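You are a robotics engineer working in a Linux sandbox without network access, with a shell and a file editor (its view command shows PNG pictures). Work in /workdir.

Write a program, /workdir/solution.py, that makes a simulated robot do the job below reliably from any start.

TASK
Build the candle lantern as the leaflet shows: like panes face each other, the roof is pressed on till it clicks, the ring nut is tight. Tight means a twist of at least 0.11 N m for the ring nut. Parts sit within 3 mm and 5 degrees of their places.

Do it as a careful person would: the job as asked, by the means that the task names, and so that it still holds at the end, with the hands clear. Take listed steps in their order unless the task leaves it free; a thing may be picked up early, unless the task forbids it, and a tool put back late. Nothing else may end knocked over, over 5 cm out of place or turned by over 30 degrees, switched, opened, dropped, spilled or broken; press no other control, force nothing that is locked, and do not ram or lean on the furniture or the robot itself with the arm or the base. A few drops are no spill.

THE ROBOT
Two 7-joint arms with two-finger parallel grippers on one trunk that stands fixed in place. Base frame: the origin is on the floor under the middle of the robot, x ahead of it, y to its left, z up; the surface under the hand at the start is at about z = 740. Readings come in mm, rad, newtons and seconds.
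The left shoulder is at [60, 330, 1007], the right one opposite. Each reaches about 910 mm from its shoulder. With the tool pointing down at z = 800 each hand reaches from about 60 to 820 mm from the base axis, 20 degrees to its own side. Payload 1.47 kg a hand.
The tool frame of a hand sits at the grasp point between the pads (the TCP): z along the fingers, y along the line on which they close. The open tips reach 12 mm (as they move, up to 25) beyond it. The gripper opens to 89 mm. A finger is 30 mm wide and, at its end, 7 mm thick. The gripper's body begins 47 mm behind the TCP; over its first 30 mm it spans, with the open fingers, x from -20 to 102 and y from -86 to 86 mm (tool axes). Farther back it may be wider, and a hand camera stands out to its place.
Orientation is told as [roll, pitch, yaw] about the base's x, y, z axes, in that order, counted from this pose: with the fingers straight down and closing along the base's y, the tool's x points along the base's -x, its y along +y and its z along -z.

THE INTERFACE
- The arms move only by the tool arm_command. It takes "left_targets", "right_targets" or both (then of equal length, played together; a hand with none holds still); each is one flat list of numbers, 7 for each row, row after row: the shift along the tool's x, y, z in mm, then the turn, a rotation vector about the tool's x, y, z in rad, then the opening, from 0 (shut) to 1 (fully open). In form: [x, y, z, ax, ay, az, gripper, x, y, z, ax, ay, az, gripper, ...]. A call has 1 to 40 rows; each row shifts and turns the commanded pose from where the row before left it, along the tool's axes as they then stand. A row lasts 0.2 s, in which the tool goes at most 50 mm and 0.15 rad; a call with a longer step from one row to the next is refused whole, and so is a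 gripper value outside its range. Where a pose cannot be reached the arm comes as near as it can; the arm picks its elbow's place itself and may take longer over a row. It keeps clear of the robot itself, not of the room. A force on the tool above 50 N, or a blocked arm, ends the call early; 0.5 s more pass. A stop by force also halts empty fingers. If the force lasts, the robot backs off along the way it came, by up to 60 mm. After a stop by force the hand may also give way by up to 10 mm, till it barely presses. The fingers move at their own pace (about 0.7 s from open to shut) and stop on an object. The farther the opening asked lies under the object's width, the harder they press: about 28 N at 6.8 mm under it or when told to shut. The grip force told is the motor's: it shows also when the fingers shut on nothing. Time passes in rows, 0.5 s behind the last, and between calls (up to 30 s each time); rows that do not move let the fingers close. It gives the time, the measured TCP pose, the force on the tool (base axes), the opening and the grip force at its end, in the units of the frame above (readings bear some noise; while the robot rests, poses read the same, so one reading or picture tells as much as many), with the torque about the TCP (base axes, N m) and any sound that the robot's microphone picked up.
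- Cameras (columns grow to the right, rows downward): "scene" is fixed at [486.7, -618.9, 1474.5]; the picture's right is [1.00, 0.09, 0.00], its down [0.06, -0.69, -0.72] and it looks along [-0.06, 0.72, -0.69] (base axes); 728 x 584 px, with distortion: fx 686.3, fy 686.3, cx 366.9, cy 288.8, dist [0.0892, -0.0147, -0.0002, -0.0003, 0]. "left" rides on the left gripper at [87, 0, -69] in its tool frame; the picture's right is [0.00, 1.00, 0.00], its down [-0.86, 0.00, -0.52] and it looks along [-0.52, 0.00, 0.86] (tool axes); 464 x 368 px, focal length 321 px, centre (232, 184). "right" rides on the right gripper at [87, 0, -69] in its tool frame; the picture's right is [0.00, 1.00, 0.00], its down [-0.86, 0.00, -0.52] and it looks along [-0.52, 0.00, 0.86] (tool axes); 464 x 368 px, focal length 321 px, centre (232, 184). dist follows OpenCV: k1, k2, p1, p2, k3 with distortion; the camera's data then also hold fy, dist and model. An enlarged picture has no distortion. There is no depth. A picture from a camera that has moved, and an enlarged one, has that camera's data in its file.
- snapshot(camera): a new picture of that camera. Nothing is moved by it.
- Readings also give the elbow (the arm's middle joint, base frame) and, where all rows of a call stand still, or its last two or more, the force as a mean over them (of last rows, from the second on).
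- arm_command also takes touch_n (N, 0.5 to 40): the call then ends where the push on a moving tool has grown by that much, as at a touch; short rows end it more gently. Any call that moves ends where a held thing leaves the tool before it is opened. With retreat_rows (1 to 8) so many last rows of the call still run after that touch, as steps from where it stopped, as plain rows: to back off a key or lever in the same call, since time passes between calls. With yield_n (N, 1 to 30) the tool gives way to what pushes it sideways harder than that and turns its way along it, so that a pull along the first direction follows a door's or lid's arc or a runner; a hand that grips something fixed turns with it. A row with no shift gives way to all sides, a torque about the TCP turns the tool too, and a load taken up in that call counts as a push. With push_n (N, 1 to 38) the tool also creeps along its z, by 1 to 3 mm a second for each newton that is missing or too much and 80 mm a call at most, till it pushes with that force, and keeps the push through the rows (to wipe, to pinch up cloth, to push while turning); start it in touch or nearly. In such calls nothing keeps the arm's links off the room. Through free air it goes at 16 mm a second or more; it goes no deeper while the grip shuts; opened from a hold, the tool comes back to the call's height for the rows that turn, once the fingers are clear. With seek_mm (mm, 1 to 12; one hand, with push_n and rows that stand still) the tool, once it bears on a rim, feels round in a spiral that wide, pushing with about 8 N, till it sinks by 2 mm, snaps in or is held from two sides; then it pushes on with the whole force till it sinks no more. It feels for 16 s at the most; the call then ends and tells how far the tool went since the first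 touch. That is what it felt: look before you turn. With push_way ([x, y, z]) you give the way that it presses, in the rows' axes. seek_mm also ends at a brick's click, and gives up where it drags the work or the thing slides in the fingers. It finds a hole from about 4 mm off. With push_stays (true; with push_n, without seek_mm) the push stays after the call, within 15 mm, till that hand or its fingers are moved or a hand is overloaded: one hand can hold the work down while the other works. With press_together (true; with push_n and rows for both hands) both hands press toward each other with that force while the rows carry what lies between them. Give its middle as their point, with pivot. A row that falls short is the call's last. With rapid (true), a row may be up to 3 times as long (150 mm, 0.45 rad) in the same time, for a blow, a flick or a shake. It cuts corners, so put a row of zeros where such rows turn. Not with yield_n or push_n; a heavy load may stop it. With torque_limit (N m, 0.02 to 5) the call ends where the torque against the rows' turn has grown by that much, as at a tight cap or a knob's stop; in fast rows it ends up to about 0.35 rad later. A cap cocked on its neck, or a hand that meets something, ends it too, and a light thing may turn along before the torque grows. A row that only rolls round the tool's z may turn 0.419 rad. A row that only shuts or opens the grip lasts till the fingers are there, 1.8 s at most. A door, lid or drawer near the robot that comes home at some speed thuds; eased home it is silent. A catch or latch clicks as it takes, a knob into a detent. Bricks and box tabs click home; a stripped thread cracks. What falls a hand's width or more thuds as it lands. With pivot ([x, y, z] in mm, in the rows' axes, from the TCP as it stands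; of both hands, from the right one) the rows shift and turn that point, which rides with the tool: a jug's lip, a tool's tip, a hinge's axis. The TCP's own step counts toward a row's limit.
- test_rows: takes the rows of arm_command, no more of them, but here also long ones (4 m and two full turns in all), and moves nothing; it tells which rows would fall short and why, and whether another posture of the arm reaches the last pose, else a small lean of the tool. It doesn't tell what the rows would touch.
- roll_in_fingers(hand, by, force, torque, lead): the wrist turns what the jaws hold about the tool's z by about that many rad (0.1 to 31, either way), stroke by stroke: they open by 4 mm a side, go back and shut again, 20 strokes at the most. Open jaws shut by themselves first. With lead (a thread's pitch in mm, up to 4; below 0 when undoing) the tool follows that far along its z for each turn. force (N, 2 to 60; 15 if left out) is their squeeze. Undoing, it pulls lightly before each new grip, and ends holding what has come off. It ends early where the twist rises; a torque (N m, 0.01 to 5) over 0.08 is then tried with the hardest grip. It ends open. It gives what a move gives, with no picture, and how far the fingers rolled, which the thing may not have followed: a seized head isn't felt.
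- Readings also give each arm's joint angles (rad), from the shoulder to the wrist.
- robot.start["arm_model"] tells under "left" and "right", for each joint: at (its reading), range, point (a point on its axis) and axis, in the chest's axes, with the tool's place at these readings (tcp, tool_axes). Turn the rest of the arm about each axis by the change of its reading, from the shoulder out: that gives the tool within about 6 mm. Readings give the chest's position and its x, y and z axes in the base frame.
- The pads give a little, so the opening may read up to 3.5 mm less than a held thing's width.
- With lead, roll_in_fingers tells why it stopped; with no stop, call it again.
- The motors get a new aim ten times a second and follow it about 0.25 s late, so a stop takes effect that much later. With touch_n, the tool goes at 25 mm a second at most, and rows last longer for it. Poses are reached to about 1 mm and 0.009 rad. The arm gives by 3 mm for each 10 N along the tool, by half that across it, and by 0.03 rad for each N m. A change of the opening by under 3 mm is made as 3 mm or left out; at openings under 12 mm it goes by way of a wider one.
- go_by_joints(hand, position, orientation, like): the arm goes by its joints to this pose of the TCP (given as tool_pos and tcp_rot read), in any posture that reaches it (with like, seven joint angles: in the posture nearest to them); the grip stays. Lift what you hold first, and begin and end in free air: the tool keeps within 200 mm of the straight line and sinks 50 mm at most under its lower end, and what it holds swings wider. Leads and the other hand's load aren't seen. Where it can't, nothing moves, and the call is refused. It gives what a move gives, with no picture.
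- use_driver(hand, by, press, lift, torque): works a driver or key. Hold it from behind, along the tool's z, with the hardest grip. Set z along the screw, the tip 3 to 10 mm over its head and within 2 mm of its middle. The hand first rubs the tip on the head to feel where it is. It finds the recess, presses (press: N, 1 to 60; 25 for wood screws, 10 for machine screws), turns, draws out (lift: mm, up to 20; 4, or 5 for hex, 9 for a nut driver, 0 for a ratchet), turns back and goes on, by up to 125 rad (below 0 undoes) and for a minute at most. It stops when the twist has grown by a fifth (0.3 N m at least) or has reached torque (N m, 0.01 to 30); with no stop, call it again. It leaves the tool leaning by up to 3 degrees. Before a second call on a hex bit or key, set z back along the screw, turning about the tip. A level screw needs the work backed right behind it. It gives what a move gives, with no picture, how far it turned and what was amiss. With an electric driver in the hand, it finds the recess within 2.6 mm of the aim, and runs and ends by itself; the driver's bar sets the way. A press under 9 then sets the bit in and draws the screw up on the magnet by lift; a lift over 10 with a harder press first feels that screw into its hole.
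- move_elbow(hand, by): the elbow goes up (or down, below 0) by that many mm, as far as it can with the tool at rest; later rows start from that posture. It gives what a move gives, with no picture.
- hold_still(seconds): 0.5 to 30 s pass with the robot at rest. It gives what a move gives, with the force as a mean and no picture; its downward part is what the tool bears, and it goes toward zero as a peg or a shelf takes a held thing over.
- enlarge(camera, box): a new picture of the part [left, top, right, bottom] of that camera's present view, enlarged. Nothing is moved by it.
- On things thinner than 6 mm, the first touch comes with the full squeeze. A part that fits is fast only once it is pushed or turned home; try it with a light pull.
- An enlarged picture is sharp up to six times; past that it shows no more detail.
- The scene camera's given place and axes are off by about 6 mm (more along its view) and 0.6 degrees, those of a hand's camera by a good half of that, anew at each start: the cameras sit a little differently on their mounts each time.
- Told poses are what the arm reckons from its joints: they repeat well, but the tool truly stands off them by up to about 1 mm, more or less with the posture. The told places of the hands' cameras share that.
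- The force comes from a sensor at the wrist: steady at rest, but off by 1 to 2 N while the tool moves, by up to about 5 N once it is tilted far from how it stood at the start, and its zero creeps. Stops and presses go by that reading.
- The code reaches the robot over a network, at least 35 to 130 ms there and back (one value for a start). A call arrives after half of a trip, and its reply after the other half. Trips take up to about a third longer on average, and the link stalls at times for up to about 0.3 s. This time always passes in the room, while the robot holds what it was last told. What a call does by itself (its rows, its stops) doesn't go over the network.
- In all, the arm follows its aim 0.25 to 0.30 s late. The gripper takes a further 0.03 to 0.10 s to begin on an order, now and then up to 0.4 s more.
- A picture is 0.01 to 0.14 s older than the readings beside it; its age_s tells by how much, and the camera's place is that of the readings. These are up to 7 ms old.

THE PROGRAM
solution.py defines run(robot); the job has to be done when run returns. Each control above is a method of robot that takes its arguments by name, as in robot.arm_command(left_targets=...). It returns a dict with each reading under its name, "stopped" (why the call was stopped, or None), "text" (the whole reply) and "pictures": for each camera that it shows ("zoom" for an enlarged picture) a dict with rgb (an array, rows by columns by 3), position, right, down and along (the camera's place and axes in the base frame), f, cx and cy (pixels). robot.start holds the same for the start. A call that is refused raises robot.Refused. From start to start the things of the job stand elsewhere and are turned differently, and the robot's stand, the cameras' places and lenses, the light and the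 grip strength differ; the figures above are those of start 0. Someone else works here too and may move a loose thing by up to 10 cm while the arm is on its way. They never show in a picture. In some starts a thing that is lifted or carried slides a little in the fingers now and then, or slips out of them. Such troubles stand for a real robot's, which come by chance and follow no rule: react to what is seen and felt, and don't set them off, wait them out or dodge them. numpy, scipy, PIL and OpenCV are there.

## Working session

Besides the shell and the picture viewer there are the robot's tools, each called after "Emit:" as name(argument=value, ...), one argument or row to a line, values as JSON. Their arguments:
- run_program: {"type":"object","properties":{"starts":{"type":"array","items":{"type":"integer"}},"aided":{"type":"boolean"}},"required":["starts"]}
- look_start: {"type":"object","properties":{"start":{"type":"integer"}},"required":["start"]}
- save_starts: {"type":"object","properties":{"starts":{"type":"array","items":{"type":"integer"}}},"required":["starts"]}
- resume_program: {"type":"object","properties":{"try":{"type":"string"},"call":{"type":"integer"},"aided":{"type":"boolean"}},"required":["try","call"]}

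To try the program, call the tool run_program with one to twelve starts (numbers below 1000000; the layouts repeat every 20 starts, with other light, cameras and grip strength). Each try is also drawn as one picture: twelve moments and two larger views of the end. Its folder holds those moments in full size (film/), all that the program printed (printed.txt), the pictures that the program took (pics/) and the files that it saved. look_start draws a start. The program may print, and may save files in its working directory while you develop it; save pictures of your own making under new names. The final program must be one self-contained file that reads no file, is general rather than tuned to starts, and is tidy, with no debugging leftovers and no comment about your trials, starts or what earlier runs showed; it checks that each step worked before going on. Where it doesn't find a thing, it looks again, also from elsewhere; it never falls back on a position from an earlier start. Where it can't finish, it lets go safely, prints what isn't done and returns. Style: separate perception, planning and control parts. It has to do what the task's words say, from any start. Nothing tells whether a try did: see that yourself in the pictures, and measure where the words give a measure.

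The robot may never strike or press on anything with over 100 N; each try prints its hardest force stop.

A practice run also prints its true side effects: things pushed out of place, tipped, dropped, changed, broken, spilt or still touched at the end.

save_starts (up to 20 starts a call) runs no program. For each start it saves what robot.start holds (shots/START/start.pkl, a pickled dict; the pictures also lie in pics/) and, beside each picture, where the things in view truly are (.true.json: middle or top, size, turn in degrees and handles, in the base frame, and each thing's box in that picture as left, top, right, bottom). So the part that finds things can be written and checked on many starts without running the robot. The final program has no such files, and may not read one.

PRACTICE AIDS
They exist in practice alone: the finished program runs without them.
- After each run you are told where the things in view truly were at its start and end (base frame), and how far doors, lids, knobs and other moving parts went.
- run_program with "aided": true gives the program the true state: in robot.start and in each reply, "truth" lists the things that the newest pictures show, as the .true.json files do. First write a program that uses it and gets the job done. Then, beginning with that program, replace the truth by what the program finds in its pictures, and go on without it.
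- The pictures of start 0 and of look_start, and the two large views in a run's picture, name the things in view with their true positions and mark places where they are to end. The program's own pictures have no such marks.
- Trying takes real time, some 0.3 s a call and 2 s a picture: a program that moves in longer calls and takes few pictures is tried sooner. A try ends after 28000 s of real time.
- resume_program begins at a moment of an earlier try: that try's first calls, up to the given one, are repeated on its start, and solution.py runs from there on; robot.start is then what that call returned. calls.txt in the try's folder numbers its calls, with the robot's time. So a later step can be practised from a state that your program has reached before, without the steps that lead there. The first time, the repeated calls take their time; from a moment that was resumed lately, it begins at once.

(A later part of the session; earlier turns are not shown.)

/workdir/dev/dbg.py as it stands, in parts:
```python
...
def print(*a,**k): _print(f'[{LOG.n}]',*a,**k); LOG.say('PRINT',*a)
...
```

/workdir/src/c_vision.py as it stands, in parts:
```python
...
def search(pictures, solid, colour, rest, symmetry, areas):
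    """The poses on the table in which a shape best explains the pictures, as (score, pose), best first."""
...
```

```bash
cd /workdir && cat src/g_job.py
```

```text
# ======================================================================================
# Control: getting about, looking round and handling parts
# ======================================================================================

class Hands:
    """Both arms, and what they do with any part."""
    # x, y to the arm's own side, z, heading, lean and opening for wide pictures, in rounds
    VIEWS = [[(370, 330, 1120, 0.22, 0.26, 14.0), (370, 130, 1120, 0.0, 0.26, FULL_OPENING)],
             [(330, 430, 1100, 0.6, 0.1, FULL_OPENING), (480, 230, 1100, 0.0, 0.2, FULL_OPENING),
              (290, 120, 1080, -0.3, 0.3, FULL_OPENING)]]

    def __init__(self, link, bench):
        self.bench = bench
        self.arms = [Arm(link, hand) for hand in HANDS]

    @staticmethod
    def rest_pose(arm):
        return tool_pose((340, arm.side * 460, 1020), arm.side * 0.7, (0, 0.25, 0))

    def get_ready(self, arm):
        """Brings an arm to its rest and calibrates its camera on its own fingers."""
        outside = arm.aim[1, 3] - np.clip(arm.aim[1, 3], -480, 480)
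        if outside:
            arm.play([shifted(arm.aim, -way * Y) for way in np.linspace(0, outside, 2 + int(abs(outside) / 40))])
        arm.swing(self.rest_pose(arm))
        shots = [(arm.eye.shoot(box), arm.width) for box in ((0, 215, 193, 368), (271, 215, 464, 368))]
        arm.grip(36.0)
        arm.grip(36.0)
        arm.eye.mount = calibrate(shots + [(arm.eye.shoot((116, 184, 348, 368)), arm.width)]).pose

    def travel(self, arm, goal, opening=None):
        opening = arm.opening if opening is None else opening
        up, across, down = route(arm, goal, max(opening, arm.opening), self.bench.bodies())
        distance, angle = apart(up, across)
        if distance < 80 and angle < 0.3:
            return arm.move(up, across, down, step=30.0, opening=opening)
        if apart(arm.aim, up)[0] > 1:
            arm.move(up, step=30.0)
        arm.swing(across)
        if apart(across, down)[0] > 1 or opening != arm.opening:
            arm.move(down, step=30.0, opening=opening)

    def park(self, arm):
        if apart(arm.aim, self.rest_pose(arm))[0] > 20:
            self.travel(arm, self.rest_pose(arm))

    def make_way_for(self, arm):
        for other in self.arms:
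            if other is not arm:
                self.park(other)

    def survey(self):
        """Looks the table over with both hands' cameras, and from further places while something is missing."""
        pictures = []
        for views in self.VIEWS:
            for arm in self.arms:
                self.make_way_for(arm)
                for x, y, z, heading, lean, opening in views:
                    self.travel(arm, tool_pose((x, arm.side * y, z), arm.side * heading, (0, lean, 0)), opening)
                    pictures.append(arm.eye.look())
            if read_bench(pictures, self.bench):
                return

    @staticmethod
    def close_on(arm, thing, grasp, origin):
        hold = Hold(arm, thing.kind, grasp, inverse(arm.measured()) @ thing.pose, origin)
        arm.grip(max(grasp.width - grasp.give - 5, 0.0))
        if not hold.firm:
            raise Setback(f"the fingers closed to {arm.width:.1f} mm, not on the {thing.kind.name}")
        arm.hold = hold
        return hold

    @staticmethod
    def let_go(arm):
        arm.relax()
        arm.hold = None
        arm.grip(arm.width + 15)

    def take(self, arm, thing, grasp):
        """Measures a loose part from close by and closes on it."""
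        aside = 30 if thing.kind.solid is PANE and not thing.lying else 0
        self.travel(arm, thing.pose @ grasp.on_part @ LOOKING @ pose(aside * Y), FULL_OPENING if aside else max(grasp.opening, 55))
        fit = measure_thing(arm.eye, thing, self.bench.bodies(thing))
        if fit.quality < GOOD_FIT:
            raise Setback(f"the {thing.kind.name} is not seen where it was")
        thing.pose = fit.pose
        tool = thing.pose @ grasp.on_part
        arm.move(shifted(tool, 50 * Z), opening=grasp.opening)
        if arm.feel(tool, 5.0, 5.0) and apart(arm.measured(), tool)[0] > 2.5:
            raise Setback(f"the fingers met something on their way to the {thing.kind.name}")
        hold = self.close_on(arm, thing, grasp, thing.pose)
        self.bench.loose.remove(thing)
        return hold

    def put_down(self, hold, at):
        arm, tool = hold.arm, hold.tool_for(at)
        self.travel(arm, shifted(tool, 45 * Z))
        if not arm.feel(shifted(tool, 6 * Z), 5.0, 4.0):
            arm.feel(shifted(tool, -12 * Z), 4.0, 1.0)
        self.let_go(arm)
        self.bench.loose.append(Thing(hold.kind, at))

    def hand_over(self, hold, taker):
        """Passes a part that was picked up lying to the other hand, which then has it upright."""
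        giver, grasp = hold.arm, GRASPS[hold.kind.solid]
        self.travel(giver, meeting_pose(giver))
        hold.measure()
        tool = taking_over(taker, hold)
        self.travel(taker, tool @ pose((0, 0, -70)), grasp.opening)
        if taker.feel(tool, 4.0, 5.0):
            raise Setback(f"the {taker.hand} hand met something on its way to take over the {hold.kind.name}")
        taken = self.close_on(taker, Thing(hold.kind, hold.pose), grasp, None)
        giver.hold = None
        giver.grip(hold.grasp.opening)
        giver.move(giver.aim @ pose((0, 0, -60)))
        self.park(giver)
        return taken

    def clear(self):
        """Puts back what is still held and parks both hands, from wherever a step left them."""
        for arm in self.arms:
            arm.grip(arm.opening)
            if arm.hold and not arm.hold.firm:
                arm.hold = None
        for arm in sorted(self.arms, key=lambda arm: arm.hold is not None):
            if apart(arm.aim, self.rest_pose(arm))[0] > 20:
                arm.relax() if arm.hold else self.let_go(arm)
                arm.play(arm.trace([arm.aim @ pose((0, 0, -50))], 15.0, 0.1))
            if arm.hold:
                self.put_down(arm.hold, resting_place(self.arms, self.bench, arm.hold))
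            self.park(arm)


# ======================================================================================
# Control: the job
# ======================================================================================

class Builder:
    TRIES = 4
    PITCH = 1.0
    TWIST = 0.22

    def __init__(self, robot):
        self.link, self.bench = Link(robot), Bench()
        self.hands = Hands(self.link, self.bench)

    # ---- fetching a part

    def workable(self, plan):
        """Asks the robot whether its arms can follow a plan."""
        kind, pick = plan.thing.kind, plan.thing.pose @ plan.grasp.on_part
        place = self.bench.frame.pose @ plan.seat @ inverse(pose_in_hand(kind))
        self.hands.make_way_for(plan.picker)
        if not plan.picker.can_reach(pick @ LIFTED):
            return False
        self.hands.make_way_for(plan.builder)
        return all(plan.builder.can_reach(place @ step) for step in coming_in(kind))

    def choose(self, name):
        """The best plan for a part of that name that the arms can follow, or None."""
        things = self.bench.loose_ones(name)
        if not things or not self.bench.frame:
            raise Setback(f"the {'frame' if things else name} is not found")
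        plans = sorted((entry for thing in things for entry in plans_for(self.hands.arms, self.bench, thing)),
                       key=lambda entry: -entry[0])
        return next((plan for _, plan in plans[:12] if self.workable(plan)), None)

    def bring_into_the_open(self, thing):
        """Moves a part to a free spot, if that can be done; a pane cannot be stood on the table."""
        relay = (thing.lying or thing.kind.solid is not PANE) and plan_relay(self.hands.arms, self.bench, thing)
        if relay:
            arm, grasp, at = relay
            self.hands.make_way_for(arm)
            self.hands.put_down(self.hands.take(arm, thing, grasp), at)
            self.hands.survey()

    def fetch(self, name):
        """Gets a part of that name upright into a hand that reaches the frame. Returns the hold and its seat."""
        plan = self.choose(name)
        if plan is None or plan.room < 5:
            self.bring_into_the_open(plan.thing if plan else self.bench.loose_ones(name)[0])
            plan = self.choose(name)
        if plan is None:
            raise Setback(f"no hand can bring the {name} to the frame")
        hold = self.hands.take(plan.picker, plan.thing, plan.grasp)
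        return (hold if plan.builder is plan.picker else self.hands.hand_over(hold, plan.builder)), plan.seat

    # ---- setting it in

    def tool_at(self, hold, seat, height):
        """The tool pose that has the part over its seat with its foot that high in the frame."""
        return hold.tool_for(self.bench.frame.pose @ shifted(seat, (height - seat[2, 3]) * Z))

    def excess(self, hold):
        """How far a held part stands above its home."""
        return (hold.pose - self.bench.frame.pose)[2, 3] - SEATS[hold.kind.solid].home

    def sight(self, hold, reach):
        """Measures the part in the fingers and the lantern below it. Returns how far the lantern was off."""
        hold.measure()
        if hold.kind.solid in (COWL, NUT):
            fit = measure_stud(hold.arm.eye, self.bench)
        else:
            fit = measure_lantern(hold.arm.eye, self.bench, [(hold.kind.solid, hold.pose)], reach)
        if fit.quality < GOOD_FIT:
            raise Setback("the lantern is not seen where it was")
        distance, angle = apart(fit.pose, self.bench.frame.pose)
        self.bench.frame.pose = fit.pose
        return distance + 50 * angle

    def line_up(self, hold, seat):
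        arm, solid = hold.arm, hold.kind.solid
        mouth, hover = SEATS[solid].mouth, hover_height(hold.kind)
        self.hands.travel(arm, self.tool_at(hold, seat, hover) @ stand_off(hold.kind))
        if self.sight(hold, 6.0) > 3 or hover > mouth + 40:
            arm.move(self.tool_at(hold, seat, mouth + 18) @ stand_off(hold.kind), step=20.0)
            self.sight(hold, 2.0)
        arm.pinpoint(self.tool_at(hold, seat, mouth + 13), hold.in_hand[:3, 3], 0.7 if solid in (PANE, ROOF) else 0.45)

    def lower(self, hold, seat):
        """Sinks a lined-up part, slowly at the mouth and near home, till it bears on something."""
        home, mouth = SEATS[hold.kind.solid]
        for height, force, step in ((mouth - 6, 4.0, 1.0), (home + 8, 8.0, 4.0), (home - 12, 5.0, 1.0)):
            goal = self.tool_at(hold, seat, height)
            if goal[2, 3] < hold.arm.aim[2, 3] and hold.arm.feel(goal, force, step):
                return True
        return False

    def settle(self, hold, missed_before):
        """Tells whether a loose-fitting part is home; one that missed before is helped the last bit of its way."""
        arm, solid = hold.arm, hold.kind.solid
        if missed_before and solid is not COWL and 2.0 < self.excess(hold) < 85:
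            arm.press(14.0)
            arm.relax()
        if missed_before and solid is not PANE and self.excess(hold) > 2.6:
            arm.seek(6.0)
        return self.excess(hold) < (14.0 if solid is PANE else 2.6)

    def click_home(self, hold, missed_before):
        """Presses the roof on till it is heard to snap, or at least holds against a pull."""
        def clicked():
            return any(word in sound for sound in self.link.sounds for word in ("snap", "click"))

        if self.excess(hold) > 6:
            return False
        hold.arm.press(43.0, until=clicked)
        hold.arm.press(15.0)
        hold.arm.relax()
        return clicked() or (self.excess(hold) < 1.5 and hold.arm.held_down())

    def catch_thread(self, hold, axis):
        """Gives the nut its first turn under a light push. Tells whether it has caught."""
        arm = hold.arm
        arm.hold = None
        arm.press(3.0)
        arm.spin(4.0, axis, 0.14, self.PITCH)
        if not arm.held_down():
            arm.hold = hold
            return False
        arm.relax(1.0)
        return True

    def tighten(self, arm, axis):
        """Turns on in small steps while bearing down, so that the lantern stays put. Returns the twist reached."""
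        arm.press(18.0)
        twists = [0.0]
        while len(twists) < 30 and min(twists[-2:]) < self.TWIST:
            arm.spin(0.03, axis, 0.015)
            twists.append(arm.load()[5])
        arm.relax()
        return min(twists[-2:])

    def screw_on(self, hold, missed_before):
        """Runs the nut down the stud by half turns, slowly near the end, and tightens it."""
        arm = hold.arm
        if missed_before:
            arm.seek(6.0)
        axis = hold.pose[:2, 3]
        if not self.catch_thread(hold, axis):
            return False
        stroke_end = arm.heading
        for stroke in range(26):
            if arm.heading < stroke_end + 0.3:
                arm.grip(46.0)
                arm.spin(-np.pi, axis, 0.14)
                arm.grip(0.0)
                if not hold.firm:
                    raise Setback("the fingers did not close on the nut's ring")
            if arm.spin(arm.heading - stroke_end, axis, 0.12 if stroke < 9 else 0.05, self.PITCH, torque_limit=0.06):
                twist = self.tighten(arm, axis)
                if twist > 0.7 * self.TWIST:
                    hold.measure()
                    if self.excess(hold) > 4 and stroke < 7:
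                        raise Setback("the nut has jammed before it is down on the cowl")
                    print(f"The ring nut is tightened to {twist:.2f} N m.")
                    return True
        raise Setback("the nut does not get tight")

    def set_in(self, hold, seat):
        """Builds a held part in; where it is blocked, lifts it, looks again and tries anew."""
        finish = {ROOF: self.click_home, NUT: self.screw_on}.get(hold.kind.solid, self.settle)
        for attempt in range(self.TRIES):
            self.line_up(hold, seat)
            self.link.sounds.clear()
            if self.lower(hold, seat) and finish(hold, attempt > 0):
                self.bench.built.append((hold.kind, seat))
                self.hands.let_go(hold.arm)
                return
            hold.arm.relax()
        raise Setback(f"the {hold.kind.name} does not go home")

    # ---- the whole job

    def build(self):
        for arm in self.hands.arms:
            self.hands.get_ready(arm)
        self.hands.survey()
        setbacks = []
        while self.bench.wanted():
            try:
                self.set_in(*self.fetch(self.bench.wanted()[0]))
            except Setback as setback:
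                setbacks.append(len(self.bench.built))
                if setbacks.count(setbacks[-1]) == self.TRIES:
                    raise
                print(f"Looking again, as {setback}.")
                self.hands.clear()
                self.hands.survey()


def run(robot):
    builder = Builder(robot)
    for step in (builder.build, builder.hands.clear):
        try:
            step()
        except Setback as setback:
            print(f"Stopped, as {setback}.")
    wanted = builder.bench.wanted()
    print(f"Not done: {', '.join(wanted)}." if wanted else "The lantern is built.")
```

```bash
cd /workdir && cat mk.sh dev/dbg.py dev/res.py dev/e21.py dev/lg.py dev/ed.py dev/slips.py; ls dev runs | head -120
```

```text
#!/bin/bash
# mk.sh [extra dev files]: development build;  mk.sh final: the program alone
cd /workdir
if [ "$1" = final ]; then cat src/*.py > solution.py; else cat src/*.py dev/dbg.py "$@" > solution.py; fi
python3 -m py_compile solution.py && wc -l solution.py
import pickle as _pk, time as _time, sys as _sys
class Dbg:
    """development only: logs every call"""
    def __init__(s,r):
        s.r=r; s.start=r.start; s.Refused=r.Refused; s.f=open('log.txt','w'); s.n=0; s.last=r.start; s.arms=[]; s.truth=None
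        _pk.dump({k:v for k,v in r.start.items() if k!='pictures'},open('start.pkl','wb'))
        global LOG; LOG=s
    def say(s,*a): s.f.write('      # '+' '.join(str(x) for x in a)+'\n'); s.f.flush()
    def __getattr__(s,name):
        if name.startswith('_') or name in('k',): raise AttributeError(name)
        def f(**k):
            try: r=getattr(s.r,name)(**k)
            except s.Refused as e: s.say('REFUSED',name,str(e)[:200]); raise
            s.n+=1
            hs=[h for h in('left','right') if h+'_targets' in k or k.get('hand')==h]
            opt={a:b for a,b in k.items() if not a.endswith('_targets') and name!='go_by_joints'}
            if 'left_tool_pos' in r: s.last=r
            known=('stopped','text','t','truth','pictures','chest position','chest axes')
            extra={a:b for a,b in r.items() if a not in known and not a.startswith(('left_','right_','stopped in')) and 'allow' not in a and 'cx and cy' not in a and a!='taken'}
            line=f"{s.n} {r.get('t','')} {name} {opt if opt else ''}"
            for h in hs:
                line+=f" {h[0].upper()}x{len(k.get(h+'_targets',[]))//7}"
                if h+'_tool_pos' in r: line+=f" {r[h+'_tool_pos']} {r[h+'_tcp_rot']} F{r[h+'_contact_force']} T{r[h+'_ft_torque']} w{r[h+'_grip_width']}/{r[h+'_finger_force']} q{[round(v,1) for v in r[h+'_joint angles'][::2]]}"
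            for h,sg in(('left',1),('right',-1)):
                if h in hs and h+'_elbow' in r and sg*r[h+'_elbow'][1]>480: line+=f' ELBOW {r[h+"_elbow"][1]}'
            if r.get('stopped'): line+=f" STOP {r['stopped'].replace('the force on the tool changed by as much as was asked','touch').split('; the commanded')[0]}"
            if extra: line+=f" {extra}"
            s.f.write(line+'\n'); s.f.flush()
            if name in('snapshot','enlarge'):
                s.truth=r.get('truth')
                _pk.dump(dict(reading={a:b for a,b in s.last.items() if a not in('pictures','text','truth','arm_model')},truth=r.get('truth'),args=k,pic={a:b for a,b in list(r['pictures'].values())[0].items() if a!='rgb'}),open(f'p{s.n:03d}.pkl','wb'))
            return r
        return f
np.set_printoptions(precision=2,suppress=True,linewidth=200)
_run=run; _fit=fit_outlines
def _overlay(p,so,at0,at,hid):
    im=(255*(np.clip(p.rgb,0,255)/255)**.7).astype(np.uint8).copy()
    im[hid>0]=(im[hid>0]*.75+np.array([0,0,50])).astype(np.uint8)
    for a,c in ((at0,(255,0,255)),(at,(0,255,255))):
        for q in outline(p,so,a,hid)[1]: cv2.circle(im,(int(q[0]*16),int(q[1]*16)),8 if a is at0 else 12,c,-1,cv2.LINE_AA,4)
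    return im
def fit_outlines(sightings,at,colour,spread,reach,about=None,tolerance=0.35):
    f=_fit(sightings,at,colour,spread,reach,about,tolerance)
    if sightings[0][0].tint is not None:
        fr=_sys._getframe(1); who=fr.f_code.co_name
        if who=='fit': who='measure_in_hand'
        ab=pose(at[:3,3]) if about is None else about; d=inverse(ab)@f.pose@inverse(at)@ab
        LOG.say(f'fit {who} {colour} q{f.quality:.2f} n{f.count} d{d[:3,3]} r{np.degrees(turn_vector(d))} at{f.pose[:3,3]} yaw{np.degrees(yaw_of(f.pose)):.1f}')
        im=np.hstack([_overlay(p,so,at,f.pose,h) for p,so,h in sightings[:4]])
        cv2.putText(im,f'{LOG.n} {who[8:]} q{f.quality:.2f}',(4,16),0,.55,(255,255,0),1,cv2.LINE_AA); LOG.k=LOG.__dict__.get('k',0)+1
        cv2.imwrite(f'fit_{LOG.n:04d}_{LOG.k:03d}.jpg',im[:,:,::-1],[1,85])
    return f
def _wrap(cls,name,after=None,before=None):
    old=getattr(cls,name)
    def new(*a,**k):
        if before: before(*a,**k)
        r=old(*a,**k)
        if after: after(r,*a,**k)
        return r
    setattr(cls,name,new)
def _true(kind,near):
    key={'orange pane':'orange','green pane':'green'}.get(kind.name,kind.name)
    T=[t for t in LOG.truth or [] if key in t['name']]
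    return min(T,key=lambda t:np.linalg.norm(t['centre']-near)) if T else None
def _measured(r,h):
    nom=h.__dict__.setdefault('first',h._before); tool=h.arm.measured(); mid=h.kind.solid.middle
    s=f'HELD {h.kind.name} est d{(carry(h.in_hand,mid)-carry(nom,mid)).round(1)} r{np.degrees(turn_vector(h.in_hand[:3,:3]@nom[:3,:3].T)).round(1)}'
    t=_true(h.kind,carry(h.pose,mid))
    if t: s+=f" | true d{(carry(inverse(tool),t['centre'])-carry(nom,mid)).round(1)} tilt {t['tilt']} yaw {np.degrees(wrap(np.radians(t['yaw'])-yaw_of(tool@nom),np.pi/2)):.0f}"
    LOG.say(s)
_wrap(Hold,'measure',_measured,lambda h:setattr(h,'_before',h.in_hand.copy()))
def _state(b):
    return dict(n=LOG.n,frame=b.bench.frame and b.bench.frame.pose,rack=b.bench.rack and b.bench.rack.pose,leaflet=b.bench.leaflet and (b.bench.leaflet[0].pieces,b.bench.leaflet[1]),loose=[(t.kind.name,t.pose) for t in b.bench.loose],
        built=[(k.name,s) for k,s in b.bench.built],table=b.bench.table,arms=[dict(aim=a.aim,heading=a.heading,opening=a.opening,mount=a.eye.mount,tint=a.eye.tint,lens={k:v for k,v in a.eye.lens.items() if k!='rgb'}) for a in b.hands.arms])
def _fetching(b,name):
    LOG.say('=====',name,'cpu',round(_time.process_time())); _pk.dump(_state(b),open(f'state{LOG.n:04d}.pk','wb'))
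_wrap(Builder,'fetch',None,_fetching)
def _chosen(r,b,things):
    if r is None: return LOG.say('PLAN none')
    a=r.picker; g=r.thing.pose@r.grasp.on_part; p=b.bench.frame.pose@r.seat@inverse(pose_in_hand(r.thing.kind))
    LOG.say(f'PLAN {r.thing.kind.name} {a.hand}>{r.builder.hand} wound {a.wrist_turn(g):.1f}/{r.builder.wrist_turn(p):.1f} room {r.room:.0f}/{room_for(p,GRASPS[r.thing.kind.solid].opening,b.bench.surroundings(r.thing)):.0f}')
_wrap(Builder,'choose',_chosen)
for _n in('lower','settle','click_home','catch_thread'):
    _wrap(Builder,_n,(lambda n:lambda r,b,h,*a:LOG.say(f'STEP {n} {h.kind.name} {r} excess {b.excess(h):.1f} xy {(inverse(b.bench.frame.pose@a[0])@h.pose)[:2,3].round(1) if n=="lower" else ""} load {h.arm.load()}'))(_n))
_wrap(Builder,'tighten',lambda r,b,*a:LOG.say('STEP tighten',round(r,2)))
_wrap(Arm,'seek',lambda r,a,f:LOG.say('STEP seek'))
_wrap(Hands,'survey',lambda r,h:LOG.say('SURVEY',h.bench.frame and h.bench.frame.middle.round(0),bool(h.bench.rack),bool(h.bench.leaflet),[(t.kind.name,*t.middle.round(0).astype(int).tolist()) for t in h.bench.loose]))
_print=print
def print(*a,**k): _print(f'[{LOG.n}]',*a,**k); LOG.say('PRINT',*a)
def run(robot):
    import traceback
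    try: _run(Dbg(robot))
    except Exception:
        t=traceback.format_exc(); open('error.txt','w').write(t); t=t.strip().split('\n'); m=[l.strip()[-40:] for l in t if l.startswith('  File')][-3:]; print(m,t[-1][-150:])
        for h in HANDS+('scene',): LOG.snapshot(camera=h)
def resumed(robot,statefile,upto=None):
    """Builder in the state of an earlier run"""
    st=_pk.load(open(statefile,'rb'))
    robot.start['pictures']={h:dict(a['lens']) for h,a in zip(HANDS,st['arms'])}
    robot.start.setdefault('arm_model',{h:{'point':[[60,330*s,0]]} for h,s in zip(HANDS,(1,-1))})
    robot.start.setdefault('chest position',[0,0,1007])
    b=Builder(robot); B=b.bench
    if st['frame'] is not None: B.frame=Thing(KINDS['frame'],st['frame'])
    if st['rack'] is not None: B.rack=Thing(KINDS['rack'],st['rack'])
    if st['leaflet']: B.leaflet=(Solid(st['leaflet'][0]),st['leaflet'][1])
    B.loose=[Thing(KINDS[n],p) for n,p in st['loose']]; B.built=[(KINDS[n],p) for n,p in st['built']]; B.table=st['table']
    for a,s in zip(b.hands.arms,st['arms']):
        a.eye.mount,a.eye.tint=s['mount'],s['tint']; a.opening=a.width
        a.heading=a.bearing(a.aim)+a.side*a.wrist_turn(a.aim)
    return b
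exec(open('/workdir/dev/res.py').read())
def _run(robot):
    b=resumed(robot,'/workdir/runs/023_start19/state0197.pk'); L,R=b.hands.arms; F=b.bench.frame.pose
    out=-F[:3,1] if F[1,1]>0 else F[:3,1]
    if abs(out[1])<.7: out=-F[:3,0] if F[1,0]>0 else F[:3,0]
    away=np.arctan2(-out[1],-out[0])
    for name,h,ds in (('back',away,(26,34,42,48,54,60)),('side',away-np.pi/2,(50,58,66,72))):
        for d in ds:
            p=F[:3,3]+out*(55.6+d); top=tool_pose((p[0],p[1],850),h)
            if d==ds[0]: b.hands.travel(R,top,38.)
            else: R.move(top)
            hit=R.feel(shifted(top,-84*Z),3.0,5.0)
            print(name,d,hit,'behind',round(850.3-R.measured()[2,3],1),R.load().round(2))
            R.move(top)
import sys,re
# lg.py run [from [to]] : compact log
t=open(f'runs/{sys.argv[1]}/log.txt').read().split('\n'); a=int(sys.argv[2]) if len(sys.argv)>2 else 0; b=int(sys.argv[3]) if len(sys.argv)>3 else 9999
only=len(sys.argv)>4; n=0
for l in t:
    m=re.match(r'(\d+) ',l)
    if m: n=int(m.group(1))
    if not a<=n<=b or l.startswith(("left","right","chest","heard")): continue
    if m and re.search(r' (enlarge|snapshot) |every row is in',l): continue
    if m and only and 'STOP' not in l and 'heard' not in l: continue
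    l=l.replace('arm_command','').replace('np.float64','').replace('np.int64','').replace("; the commanded pose is now the measured one","").replace('measure_','').replace('      # ','# ')
    l=re.sub(r"'stopped in row[^}]*",'',l); l=re.sub(r' +',' ',l).replace(', ',' ').replace('-0.0 ','0 ').replace('0.0 ','0 ')
    print(l[:230])
def sub(f,a,b):
    f='/workdir/'+f; s=open(f).read(); assert s.count(a)==1,(f,s.count(a),a); open(f,'w').write(s.replace(a,b))
def between(f,a,b,new):
    f='/workdir/'+f; s=open(f).read(); i=s.index(a); j=s.index(b,i) if b else len(s); open(f,'w').write(s[:i]+new+s[j:])
import sys,re,glob
for d in sorted(glob.glob(f'runs/{sys.argv[1]}*')):
    L=open(d+'/log.txt').read().split('\n'); part=None; tg=None; prev=None
    for i,l in enumerate(L):
        if '=====' in l: part=l.split('=====')[1].split('cpu')[0].strip()
        m=re.match(r'(\d+) ([\d.]+) (\w+).*?x(\d+) (\[[^]]*\])',l)
        if m and 'left the tool' in l:
            sv=next((x for x in L[i:] if 'SURVEY' in x),''); print(d[9:],m[1],part,m[3],re.search(r'row \d+|$',l)[0],'of',m[4],m[5],'from',prev,'thud' if 'thud' in l else '','->',re.findall(rf"\('{part}'[^)]*\)",sv))
        if m: prev=m[5]
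dev:
base.py
c1.py
data.py
dbg.py
e1.py
e10.py
e2.py
e20.py
e21.py
e3.py
e4.py
e5.py
e6.py
e7.py
e8.py
e9.py
ed.py
g1.py
g2.py
g3.py
g4.py
g5.py
g6.py
g7.py
g8.py
lg.py
mont.py
off.py
p1.py
p2.py
res.py
slips.py
t1.py
t2.py
t3.py
vis0.py
x14a.pkl
x14b.pkl
x14c.pkl
x14f.pkl
x14g.pkl

runs:
002_start14
003_start14
004_start14
004_start15
004_start8
005_start0
005_start1
005_start2
005_start3
005_start4
005_start5
005_start6
005_start7
005_start8
005_start9
006_start0
007_start0
007_start1
007_start4
008_start0
008_start1
008_start4
008_start6
009_start0
010_start0
010_start1
010_start4
010_start6
011_start1
012_start1
013_start1
014_start1
015_start1
016_start4
016_start6
017_start0
017_start4
017_start6
018_start1
018_start12
018_start16
018_start6
019_start16
020_start16
021_start1
021_start13
021_start2
021_start3
022_start1
023_start0
023_start12
023_start13
023_start16
023_start17
023_start19
023_start4
023_start6
024_start0
025_start0
026_start0
027_start19
028_start0
029_start22
029_start23
029_start24
029_start25
029_start27
029_start28
029_start29
029_start30
029_start34
029_start37
029_start38
029_start39
```

```bash
cd /workdir && for r in 018 019 020 021 022 023 029; do python3 dev/slips.py $r 2>/dev/null | cut -c1-200; done; cat dev/t3.py | head -40; cat dev/data.py
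```

```text
start16 120 green pane arm_command row 5 of 16 [472.4, 133.9, 944.6] from [472.6, 133.9, 837.7]  -> ["('green pane', 474, 84, 792)", "('green pane', 474, 136, 792)"]
start13 125 green pane arm_command row 5 of 18 [523.0, 82.0, 947.4] from [523.4, 82.6, 839.2]  -> ["('green pane', 524, 82, 792)"]
start12 159 candle arm_command row 6 of 6 [403.0, 309.9, 925.1] from [403.0, 309.6, 793.0]  -> ["('candle', 411, 302, 767)"]
start13 148 green pane arm_command row 5 of 6 [523.3, 133.3, 924.8] from [523.7, 132.9, 824.0]  -> ["('green pane', 524, 82, 792)", "('green pane', 524, 134, 792)"]
start16 35 cup arm_command row 5 of 6 [404.8, -161.7, 886.2] from [405.5, -162.1, 772.8]  -> ["('cup', 382, -193, 754)"]
start28 98 orange pane arm_command row 5 of 6 [524.5, 336.2, 923.5] from [524.8, 335.9, 824.4]  -> ["('orange pane', 527, 337, 792)"]
start28 184 roof arm_command row 5 of 6 [605.9, -66.3, 912.7] from [606.2, -66.5, 798.7]  -> ["('roof', 602, -62, 768)"]
start29 160 roof arm_command row 5 of 6 [516.9, -38.4, 918.1] from [517.0, -38.1, 798.8]  -> ["('roof', 519, -39, 768)"]
start29 189 roof arm_command row 5 of 6 [518.7, -38.0, 913.4] from [518.5, -37.5, 799.1]  -> ["('roof', 520, -39, 768)"]
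start34 138 green pane arm_command row 5 of 6 [474.2, 181.8, 932.1] from [474.0, 181.7, 823.8]  -> ["('green pane', 474, 182, 792)"]
start34 265 nut arm_command row 5 of 7 [378.9, -123.1, 889.8] from [378.8, -122.8, 765.2]  -> ["('nut', 343, -109, 748)"]
start38 40 cup arm_command row 4 of 7 [389.2, -58.0, 849.7] from [388.3, -57.6, 905.9] thud -> ["('cup', 859, 575, 754)"]
start39 121 green pane arm_command row 5 of 6 [425.6, 81.5, 924.5] from [425.9, 82.2, 824.1]  -> ["('green pane', 426, 83, 792)", "('green pane', 426, 135, 792)"]
start39 167 green pane arm_command row 5 of 6 [425.5, 134.2, 930.2] from [424.9, 134.6, 824.4]  -> ["('green pane', 425, 134, 792)"]
import sys,glob,pickle; sys.path.insert(0,'/workdir/dev')
exec(''.join(open(f).read() for f in sorted(glob.glob('/workdir/src/*.py'))))
from data import shots
np.set_printoptions(precision=2,suppress=True,linewidth=200)
def picture_of(run,d):
    h=d['args']['camera']; st=pickle.load(open(sorted(glob.glob(run+'/state*.pk'))[-1],'rb'))['arms'][h=='right']; shot=d['pic']; r=d['reading']
    l,_,rr=np.linalg.svd(np.column_stack([shot["right"],shot["down"],shot["along"]]))
    return Picture(shot,pose(r[h+'_tool_pos'],l@rr@CAMERA_MOUNT[:3,:3].T),st['mount'],r[h+'_grip_width'],st['tint'])
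if __name__=='__main__':
  run='runs/016_start6'; S={d['n']:d for d in shots(run)}; ims=[]
  for n in (82,83):
    p=picture_of(run,S[n]); k=KINDS['orange pane']; at=p.tool@pose_in_hand(k)
    hs=np.arange(-30,40,3.0); c=p.contrast('orange')
    for y in (0,4):
        sp=p.project(carry(at,[(-40.5,y,z) for z in hs])).astype(np.float32)
        print(n,y,cv2.remap(c,sp[None,:,0],sp[None,:,1],1)[0])
    u,v=p.project(carry(at,[(-40.5,0,0)]))[0]; im=cv2.getRectSubPix(p.rgb,(60,80),(u,v)); im=cv2.resize(im,None,fx=5,fy=5,interpolation=cv2.INTER_CUBIC); cv2.line(im,(0,200),(60,200),(255,255,0)); ims.append(im)
  cv2.imwrite('view/a.png',(255*(np.clip(np.hstack(ims),0,255)/255)**.7)[:,:,::-1])
import glob,pickle,cv2,numpy as np,json,os
def shots(run):
    """records of a run: reading, truth, args, pic (with rgb), n"""
    P=sorted(glob.glob(run+'/p[0-9][0-9][0-9]*.pkl'),key=lambda f:int(os.path.basename(f)[1:-4])); I=sorted([f for f in glob.glob(run+'/pics/*.png') if not os.path.basename(f).startswith('000_')],key=lambda f:int(os.path.basename(f).split('_')[0]))
    I=I[len(I)-len(P):]; out=[]
    for p,i in zip(P,I):
        d=pickle.load(open(p,'rb')); d['pic']['rgb']=cv2.imread(i)[:,:,::-1].copy(); d['n']=int(os.path.basename(p)[1:-4]); d['file']=i; out.append(d)
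    return out
def layout(s):
    th={}
    for c in ['scene','left','right']:
        for t in json.load(open(f'/workdir/shots/{s%20}/pics/000_{c}.true.json'))['things']: th[(t['name'],tuple(t['centre']))]=t
    return list(th.values())
```

```bash
cd /workdir && python3 dev/lg.py 029_start38 25 48 | cut -c1-210; grep -h "HELD" runs/029*/log.txt runs/023*/log.txt | awk '{print}' | python3 -c "
import sys,re
import numpy as np
for l in sys.stdin:
    m=re.search(r'true d\[([^]]*)\] tilt (\S+)',l)
    if m:
        d=np.array(m[1].split(),float)
        if np.abs(d).max()>2.5 and float(m[2])<40: print(l.strip()[:130])
" | head -40
```

```text
# SURVEY [388. -58. 794.] True True [('cup' 299 114 754) ('candle' 321 334 767) ('roof' 496 -296 768) ('cowl' 300 -171 746) ('nut' 473 59 748) ('green pane' 425 133 792) ('green pane' 425 185 792) ('orange pane
# ===== cup cpu 3
26 31.6 go_by_joints Rx0 [340 -460.2 1019.8] [0.002 0.249 -0.7] F[0.3 0.2 -0.1] T[-0.02 0.06 0.0] w88.8/0 q[-0.1 -0.3 0 -2.8]
# PLAN cup left>left wound 1.3/0.9 room 32/60
30 34.7 go_by_joints Lx0 [299.5 114.2 879.0] [0 0 0.524] F[-0.2 0 0.2] T[-0.01 -0.02 0.0] w88.8/0.1 q[0.8 -0.1 0 -1.8]
31 35.8 Lx2 [299.4 115.3 853.6] [0.001 0 0.524] F[-0.1 0 0.3] T[-0.01 0 -0.01] w58.1/0.1 q[0.8 -0.1 0 -1.9]
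# fit thing brass q0.99 n176 d[-0.32 -0.21 0.72] r[-0. -0. 0.] at[298.88 113.43 740.72] yaw0.0
33 37.0 Lx2 [298.8 113.9 824.2] [0 -0.002 0.524] F[0.1 0.1 0.3] T[-0.03 0.01 0.0] w58.1/0.1 q[0.8 -0.1 0 -1.9]
34 39.6 {'touch_n': 5.0} Lx10 [299.2 113.2 774.0] [0.001 -0.002 0.524] F[-0.5 0.1 0.1] T[-0.02 -0.07 0.0] w58.1/0 q[0.8 -0.1 0 -1.9]
35 41.1 Lx2 [299.2 113.4 774.3] [0.001 -0.002 0.524] F[-0.3 -0.2 0.7] T[0.02 -0.06 0.01] w40.0/23.5 q[0.8 -0.1 0 -1.9]
36 43.1 Lx6 [299.0 114.0 905.3] [0 0 0.524] F[-0.1 -0.1 -0.2] T[0.01 -0.02 0.0] w40.0/23.5 q[0.8 -0.1 0 -1.9]
37 44.8 go_by_joints Lx0 [388.3 -57.6 905.9] [0 0.003 0.004] F[0 0.1 -0.3] T[-0.03 -0.01 0.0] w40.0/23.4 q[0.7 0.2 0 -2.2]
# fit in_hand brass q0.97 n114 d[ 0.11 -0.06 0.13] r[0. 0.17 0. ] at[387.79 -57.6 872.49] yaw0.1
# HELD cup est d[ 0.2 -0.1 0.1] r[0. 0.2 0. ] | true d[1. 0.6 0.6] tilt 0 yaw -40
# fit lantern dark q0.94 n281 d[ 0.57 -1.08 0.32] r[-0. 0. 1.35] at[388.51 -58.62 740.32] yaw1.3
40 46.2 Lx7 [389.2 -58.0 849.7] [0.002 -0.004 0.014] F[-0.2 0 0.1] T[-0.02 -0.05 0.0] w30.8/0.1 q[0.7 0.2 -0.1 -2.2] STOP stopped in row 4 (left hand): the held thing left the tool {'heard': 'thud'}
# PRINT Looking again as the part slipped out of the fingers.
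41 47.3 Lx2 [389.2 -58.0 850.0] [0 -0.005 0.012] F[-0.1 -0.1 -0.1] T[0.01 -0.02 0.0] w30.8/0 q[0.7 0.2 -0.1 -2.2]
42 48.3 Rx2 [340.2 -460.1 1019.9] [0.002 0.249 -0.7] F[-0.2 0 -0.3] T[0.02 0.01 0.0] w88.8/0.1 q[-0.1 -0.3 0 -2.8]
43 49.6 Lx2 [389.3 -58.1 850.1] [0 -0.005 0.012] F[-0.1 -0.2 -0.1] T[0.02 -0.02 0.0] w45.9/0 q[0.7 0.2 -0.1 -2.2]
44 51.0 Lx4 [388.6 -57.8 899.6] [0 -0.005 0.014] F[-0.2 0 -0.2] T[-0.02 -0.02 -0.01] w45.9/0.1 q[0.7 0.2 -0.1 -2.2]
45 52.8 go_by_joints Lx0 [339.9 460.6 1020.2] [-0.003 0.248 0.702] F[0.2 -0.1 0.3] T[0 0.02 -0.01] w45.9/0 q[-0.1 -0.3 0 -2.8]
46 54.4 go_by_joints Lx0 [370.9 329.9 1120.5] [0 0.255 0.224] F[0.2 0.2 0.0] T[-0.05 0.04 0.01] w45.9/0.1 q[0.4 -0.4 0 -2.8]
47 55.9 Lx2 [370.8 330.2 1120.4] [0 0.255 0.224] F[0.2 0.1 0.0] T[-0.04 0.04 0.02] w14.0/0 q[0.4 -0.4 0 -2.8]
# HELD roof est d[-0.9  0.  -0.2] r[ 0.   0.6 -0.5] | true d[ -0.5  -0.6 -10. ] tilt 0 yaw 0
# HELD roof est d[-1.  -0.2 -0.2] r[ 0.   0.3 -0.1] | true d[ -1.3  -0.6 -10.5] tilt 0 yaw -0
# HELD orange pane est d[0.  0.  5.5] r[0. 0. 0.] | true d[-0.3  0.3  4.9] tilt 0 yaw 0
# HELD roof est d[-0.8  0.   0.1] r[-0.   0.3  0.2] | true d[-1.2 -0.7 -9.3] tilt 0 yaw 0
# HELD roof est d[-0.2  0.1 -0. ] r[-0.   0.2 -0. ] | true d[-0.4 -0.2 -9.7] tilt 0 yaw -0
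# HELD roof est d[-0.1  0.  -0.1] r[-0.   0.4  0.1] | true d[ -0.3   0.6 -11.3] tilt 0 yaw -0
# HELD green pane est d[0. 0. 8.] r[0. 0. 0.] | true d[0.3 0.2 6.8] tilt 0 yaw 0
# HELD roof est d[-1.  0.  1.] r[-0.   0.6  0.1] | true d[-1.3  0.5 -9.6] tilt 0 yaw -0
# HELD cup est d[ 1.  -0.  -2.8] r[0.  0.1 0. ] | true d[ 1.4 -0.6 -2.6] tilt 0 yaw 8
# HELD orange pane est d[0.  0.  8.5] r[0. 0. 0.] | true d[ 0.4 -0.3  5.9] tilt 0 yaw 0
# HELD green pane est d[0. 0. 3.] r[0. 0. 0.] | true d[-0.3 -0.8  2.7] tilt 0 yaw 0
# HELD roof est d[0.2 0.  0.2] r[-0.   0.1  0. ] | true d[  0.3  -0.9 -10. ] tilt 0 yaw -0
# HELD roof est d[ 0.5 -0.   3. ] r[0.  0.5 3.3] | true d[ 0.9 -0.2 -7.3] tilt 0 yaw -3
# HELD candle est d[ 2.8 -0.1  6.6] r[ 0.   5.1 -0. ] | true d[-0.6  0.3 16.5] tilt 1 yaw 11
# HELD candle est d[-1.   0.2 17.1] r[-0.  -0.1 -0. ] | true d[-0.6  0.7 16.3] tilt 5 yaw 12
# HELD orange pane est d[0.  0.  4.5] r[0. 0. 0.] | true d[-0.3  0.2  5.6] tilt 0 yaw -0
# HELD green pane est d[  0.   0. -10.] r[0. 0. 0.] | true d[-2.9 -0.6 -0.7] tilt 0 yaw -0
# HELD roof est d[-0.4 -0.1  0.1] r[ 0.   0.3 -0.1] | true d[-0.1  0.5 -9.7] tilt 0 yaw -0
# HELD nut est d[-0.8 -0.   4.4] r[ 0.  -0.7 -0. ] | true d[-0.6 -0.2  2.7] tilt 0 yaw 0
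# HELD orange pane est d[0.  0.  3.5] r[0. 0. 0.] | true d[-0.6 -0.   4.5] tilt 0 yaw 0
# HELD roof est d[ 1.5 -0.1  2.8] r[0.  1.6 3.8] | true d[ 1.  -0.  -6.6] tilt 1 yaw -4
# HELD roof est d[-0.2  0.   0. ] r[-0.   0.3  0.1] | true d[ 1.   0.6 -8.9] tilt 0 yaw 0
# HELD nut est d[-0.4  0.   3.1] r[-0.  -0.5 -0. ] | true d[-0.6  0.8  3. ] tilt 0 yaw 1
# HELD roof est d[-0.3  0.   0. ] r[-0.   0.5 -0.4] | true d[ -0.1  -0.4 -10.1] tilt 0 yaw -0
# HELD nut est d[-0.4  0.   3.4] r[-0.  -0.5  0. ] | true d[-0.2 -0.3  3.3] tilt 0 yaw -0
# HELD nut est d[-0.5  0.   3.9] r[-0.  -0.9  0. ] | true d[-0.2  0.4  3.1] tilt 0 yaw -0
# HELD green pane est d[0. 0. 5.] r[0. 0. 0.] | true d[-0.6  0.3  5. ] tilt 0 yaw 0
# HELD roof est d[-0.   0.1  0.1] r[-0.   0.   0.2] | true d[-0.4 -0.8 -9.7] tilt 0 yaw 0
# HELD candle est d[-0.5  0.   4. ] r[-0.   1.1  0. ] | true d[-1.   0.8  4.1] tilt 0 yaw 11
# HELD roof est d[-0.2 -0.  -0.2] r[0.  0.2 0.6] | true d[-0.4 -0.1 -9.9] tilt 0 yaw -1
# HELD cup est d[2.7 0.  7.1] r[-0.   1.9  0. ] | true d[ 2.5 -0.3  7. ] tilt 0 yaw -12
# HELD orange pane est d[0. 0. 0.] r[0. 0. 0.] | true d[0.6 0.8 2.7] tilt 0 yaw 0
# HELD roof est d[-0.1 -0.2  0.2] r[ 0.   0.3 -0.1] | true d[-0.3  0.2 -9.3] tilt 0 yaw 0
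# HELD roof est d[-0.4 -0.1 -0.2] r[0.  0.4 0. ] | true d[ -0.4   0.6 -11.1] tilt 0 yaw -0
# HELD roof est d[-0.1 -0.   2.3] r[ 0.  -0.1 -4. ] | true d[ 0.9 -0.6 -6.9] tilt 0 yaw 4
# HELD green pane est d[0. 0. 4.] r[0. 0. 0.] | true d[-0.9  0.8  4.3] tilt 0 yaw -0
# HELD roof est d[-0.7 -0.  -0.3] r[0.  0.4 0. ] | true d[-1.3 -0.4 -9.7] tilt 0 yaw -1
# HELD roof est d[ 0.2 -0.   2.7] r[ 0.   0.6 -4.1] | true d[-0.2 -0.6 -8.3] tilt 0 yaw 4
```

```bash
cd /workdir && for k in cup candle "orange pane" "green pane" roof cowl nut; do echo -n "$k: "; grep -h "STEP lower $k" runs/029*/log.txt | sed 's/.*excess \([^ ]*\) .*/\1/' | sort -n | tr '\n' ' '; echo; done; grep -n "est d\[  0.   0. -10.\]" runs/0*/log.txt | cut -c1-150; grep -n "candle est d\[ 2.8" runs/0*/log.txt | cut -c1-150; cat dev/p1.py; cat dev/off.py | head -30
```

```text
cup: -1.6 0.0 0.1 0.1 0.2 0.3 0.3 0.4 0.6 1.7 1.9 3.6 
candle: -0.3 0.1 0.2 0.3 0.4 0.4 0.5 0.5 0.7 0.8 1.7 
orange pane: -3.5 -3.1 -1.1 -0.8 -0.7 -0.1 -0.1 0.1 0.1 0.1 0.3 0.4 0.4 0.4 0.7 1.0 1.2 1.5 1.8 2.4 2.7 3.5 
green pane: -3.0 -0.7 -0.2 -0.0 0.0 0.1 0.1 0.2 0.2 0.3 0.4 0.4 0.5 0.6 0.7 0.8 0.9 1.0 1.2 1.2 6.3 10.2 
roof: 1.4 1.4 1.5 1.6 1.8 1.9 1.9 1.9 1.9 2.2 2.2 
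cowl: 0.2 0.3 0.4 0.6 0.6 0.8 0.9 0.9 1.0 1.0 1.2 18.0 
nut: 5.3 5.4 5.4 5.7 5.8 5.9 6.2 6.8 7.2 7.7 9.8 
runs/029_start34/log.txt:240:      # HELD green pane est d[  0.   0. -10.] r[0. 0. 0.] | true d[-2.9 -0.6 -0.7] tilt 0 yaw -0
runs/029_start34/log.txt:85:      # HELD candle est d[ 2.8 -0.1  6.6] r[ 0.   5.1 -0. ] | true d[-0.6  0.3 16.5] tilt 1 yaw 11
# offline: plans for all layouts from the true places
import json,pickle,time,types
exec(''.join(open(f'/workdir/src/{f}.py').read() for f in ('a_head','b_solid','c_vision','d_bench','e_plan','f_arm','g_job')))
exec(open('/workdir/dev/data.py').read())
def bench_of(s):
    b=Bench(); L=layout(s); seen=set()
    extra={}
    for t in L:
        n=t['name']; c=np.array(t['centre']); y=np.radians(t['yaw']); k=next((k for k in KINDS if k.split()[0] in n),None)
        if 'leaflet' in n: b.leaflet=(Solid([loft((-215,215,0,193,0),(-215,215,131,137,266))]),upright(*(c[:2]-68*np.array([np.cos(y+np.pi/2),np.sin(y+np.pi/2)])),TABLE,y))
        elif k=='frame': b.frame=Thing(KINDS[k],upright(c[0],c[1],TABLE,y))
        elif k=='nut': b.loose.append(Thing(KINDS[k],upright(c[0],c[1],TABLE,y)@pose(-carry(NUT_ON_SIDE,NUT.middle)*(1,1,0))@NUT_ON_SIDE))
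        elif k: b.loose.append(Thing(KINDS[k],upright(c[0],c[1],TABLE+(6 if 'pane' in k else 0),y)))
    P=[t.middle for t in b.loose if t.kind.solid is PANE]; m=np.mean(P,0); b.rack=Thing(KINDS['rack'],upright(m[0],m[1],TABLE))
    b.table=np.vstack([carry(t.pose,t.kind.solid.points)[:,:2] for t in b.loose+[b.frame,b.rack]])
    return b
def arms_of(s):
    r=types.SimpleNamespace(start=pickle.load(open(f'/workdir/shots/{s}/start.pkl','rb'))); l=Link(r); return [Arm(l,h) for h in HANDS]
if __name__=='__main__':
  for k in ('cup','candle','orange pane','roof'):
    kind=KINDS[k]; b=Bench(); seat=seats_of(kind,b,None)[0]; tool=seat@inverse(pose_in_hand(kind)); pts=carry(tool,hand_cloud(GRASPS[kind.solid].width+15))
    others=[(Solid([p]),np.eye(4)) for p in FRAME.pieces]+([(CUP,pose(6.5*Z))] if k!='cup' else [])+([(CANDLE,pose(9*Z))] if k not in('cup','candle') else [])+([(PANE,upright(x,y,11.8,a)) for x,y,a in((46,0,np.pi/2),(-46,0,np.pi/2),(0,-46,0))] if 'pane' in k else [])
    print(k,'room in frame',round(clearance(pts,others),1))
  for s in range(20):
    b=bench_of(s); arms=arms_of(s); out=[]
    for name in ORDER:
        th=b.loose_ones(name)
        if not th: out.append('?'); b.built.append((KINDS[name],np.eye(4))); continue
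        P=sorted((e for t in th for e in plans_for(arms,b,t)),key=lambda e:-e[0])
        if not P: out.append('RELAY' if plan_relay(arms,b,th[0]) else 'NONE'); b.loose.remove(th[0]); b.built.append((KINDS[name],seats_of(KINDS[name],b,arms[0])[0])); continue
        p=P[0][1]; g=p.thing.pose@p.grasp.on_part; pl=b.frame.pose@p.seat@inverse(pose_in_hand(p.thing.kind))
        out.append(f"{p.picker.hand[0]}{p.picker.wrist_turn(g):.0f}>{p.builder.wrist_turn(pl):.0f}:{p.room:.0f}/{room_for(pl,GRASPS[p.thing.kind.solid].opening,b.surroundings(p.thing)):.0f}"+('^' if 'pane' in name and g[2,3]>835 else ''))
        if p.room<5 and 'pane' not in name:
            a,gr,at=plan_relay(arms,b,p.thing); out.append(f"[{a.hand} w{gr.width} lean {(p.thing.pose@gr.on_part)[2,0]:.2f} room {room_for(p.thing.pose@gr.on_part,gr.opening,b.bodies(p.thing)):.0f} to {at[:2,3].round()}]")
        b.loose.remove(p.thing); b.built.append((p.thing.kind,p.seat))
    print(s,*out)
import sys,time
for f in ('a_head','b_solid','c_vision'): exec(open(f'/workdir/src/{f}.py').read())
exec(open('/workdir/dev/data.py').read())
np.set_printoptions(precision=2,suppress=True,linewidth=200)
def toolof(d):
    h=d['args']['camera']; p=d['pic']; u,_,vt=np.linalg.svd(np.column_stack([p['right'],p['down'],p['along']]))
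    return pose(d['reading'][h+'_tool_pos'],u@vt@CAMERA_MOUNT[:3,:3].T)
def wof(d): return d['reading'][d['args']['camera']+'_grip_width']
def sheet(ims,cols,f):
    h=max(i.shape[0] for i in ims); w=max(i.shape[1] for i in ims); W=np.zeros((h*((len(ims)+cols-1)//cols),w*cols,3),np.uint8)
    for k,i in enumerate(ims): W[h*(k//cols):h*(k//cols)+i.shape[0],w*(k%cols):w*(k%cols)+i.shape[1]]=i
    cv2.imwrite(f,W[:,:,::-1])
def draw(p,items,hidden=None,scale=1,gamma=.75):
    im=cv2.resize((255*(p.rgb/255)**gamma).astype(np.uint8),None,fx=scale,fy=scale,interpolation=cv2.INTER_CUBIC)
    for so,at in items:
        for q in (outline(p,so,at,p.hidden if hidden is None else hidden)[1]+.5)*scale-.5: cv2.circle(im,(int(q[0]*16),int(q[1]*16)),12,(0,255,255),-1,cv2.LINE_AA,4)
    return im
```

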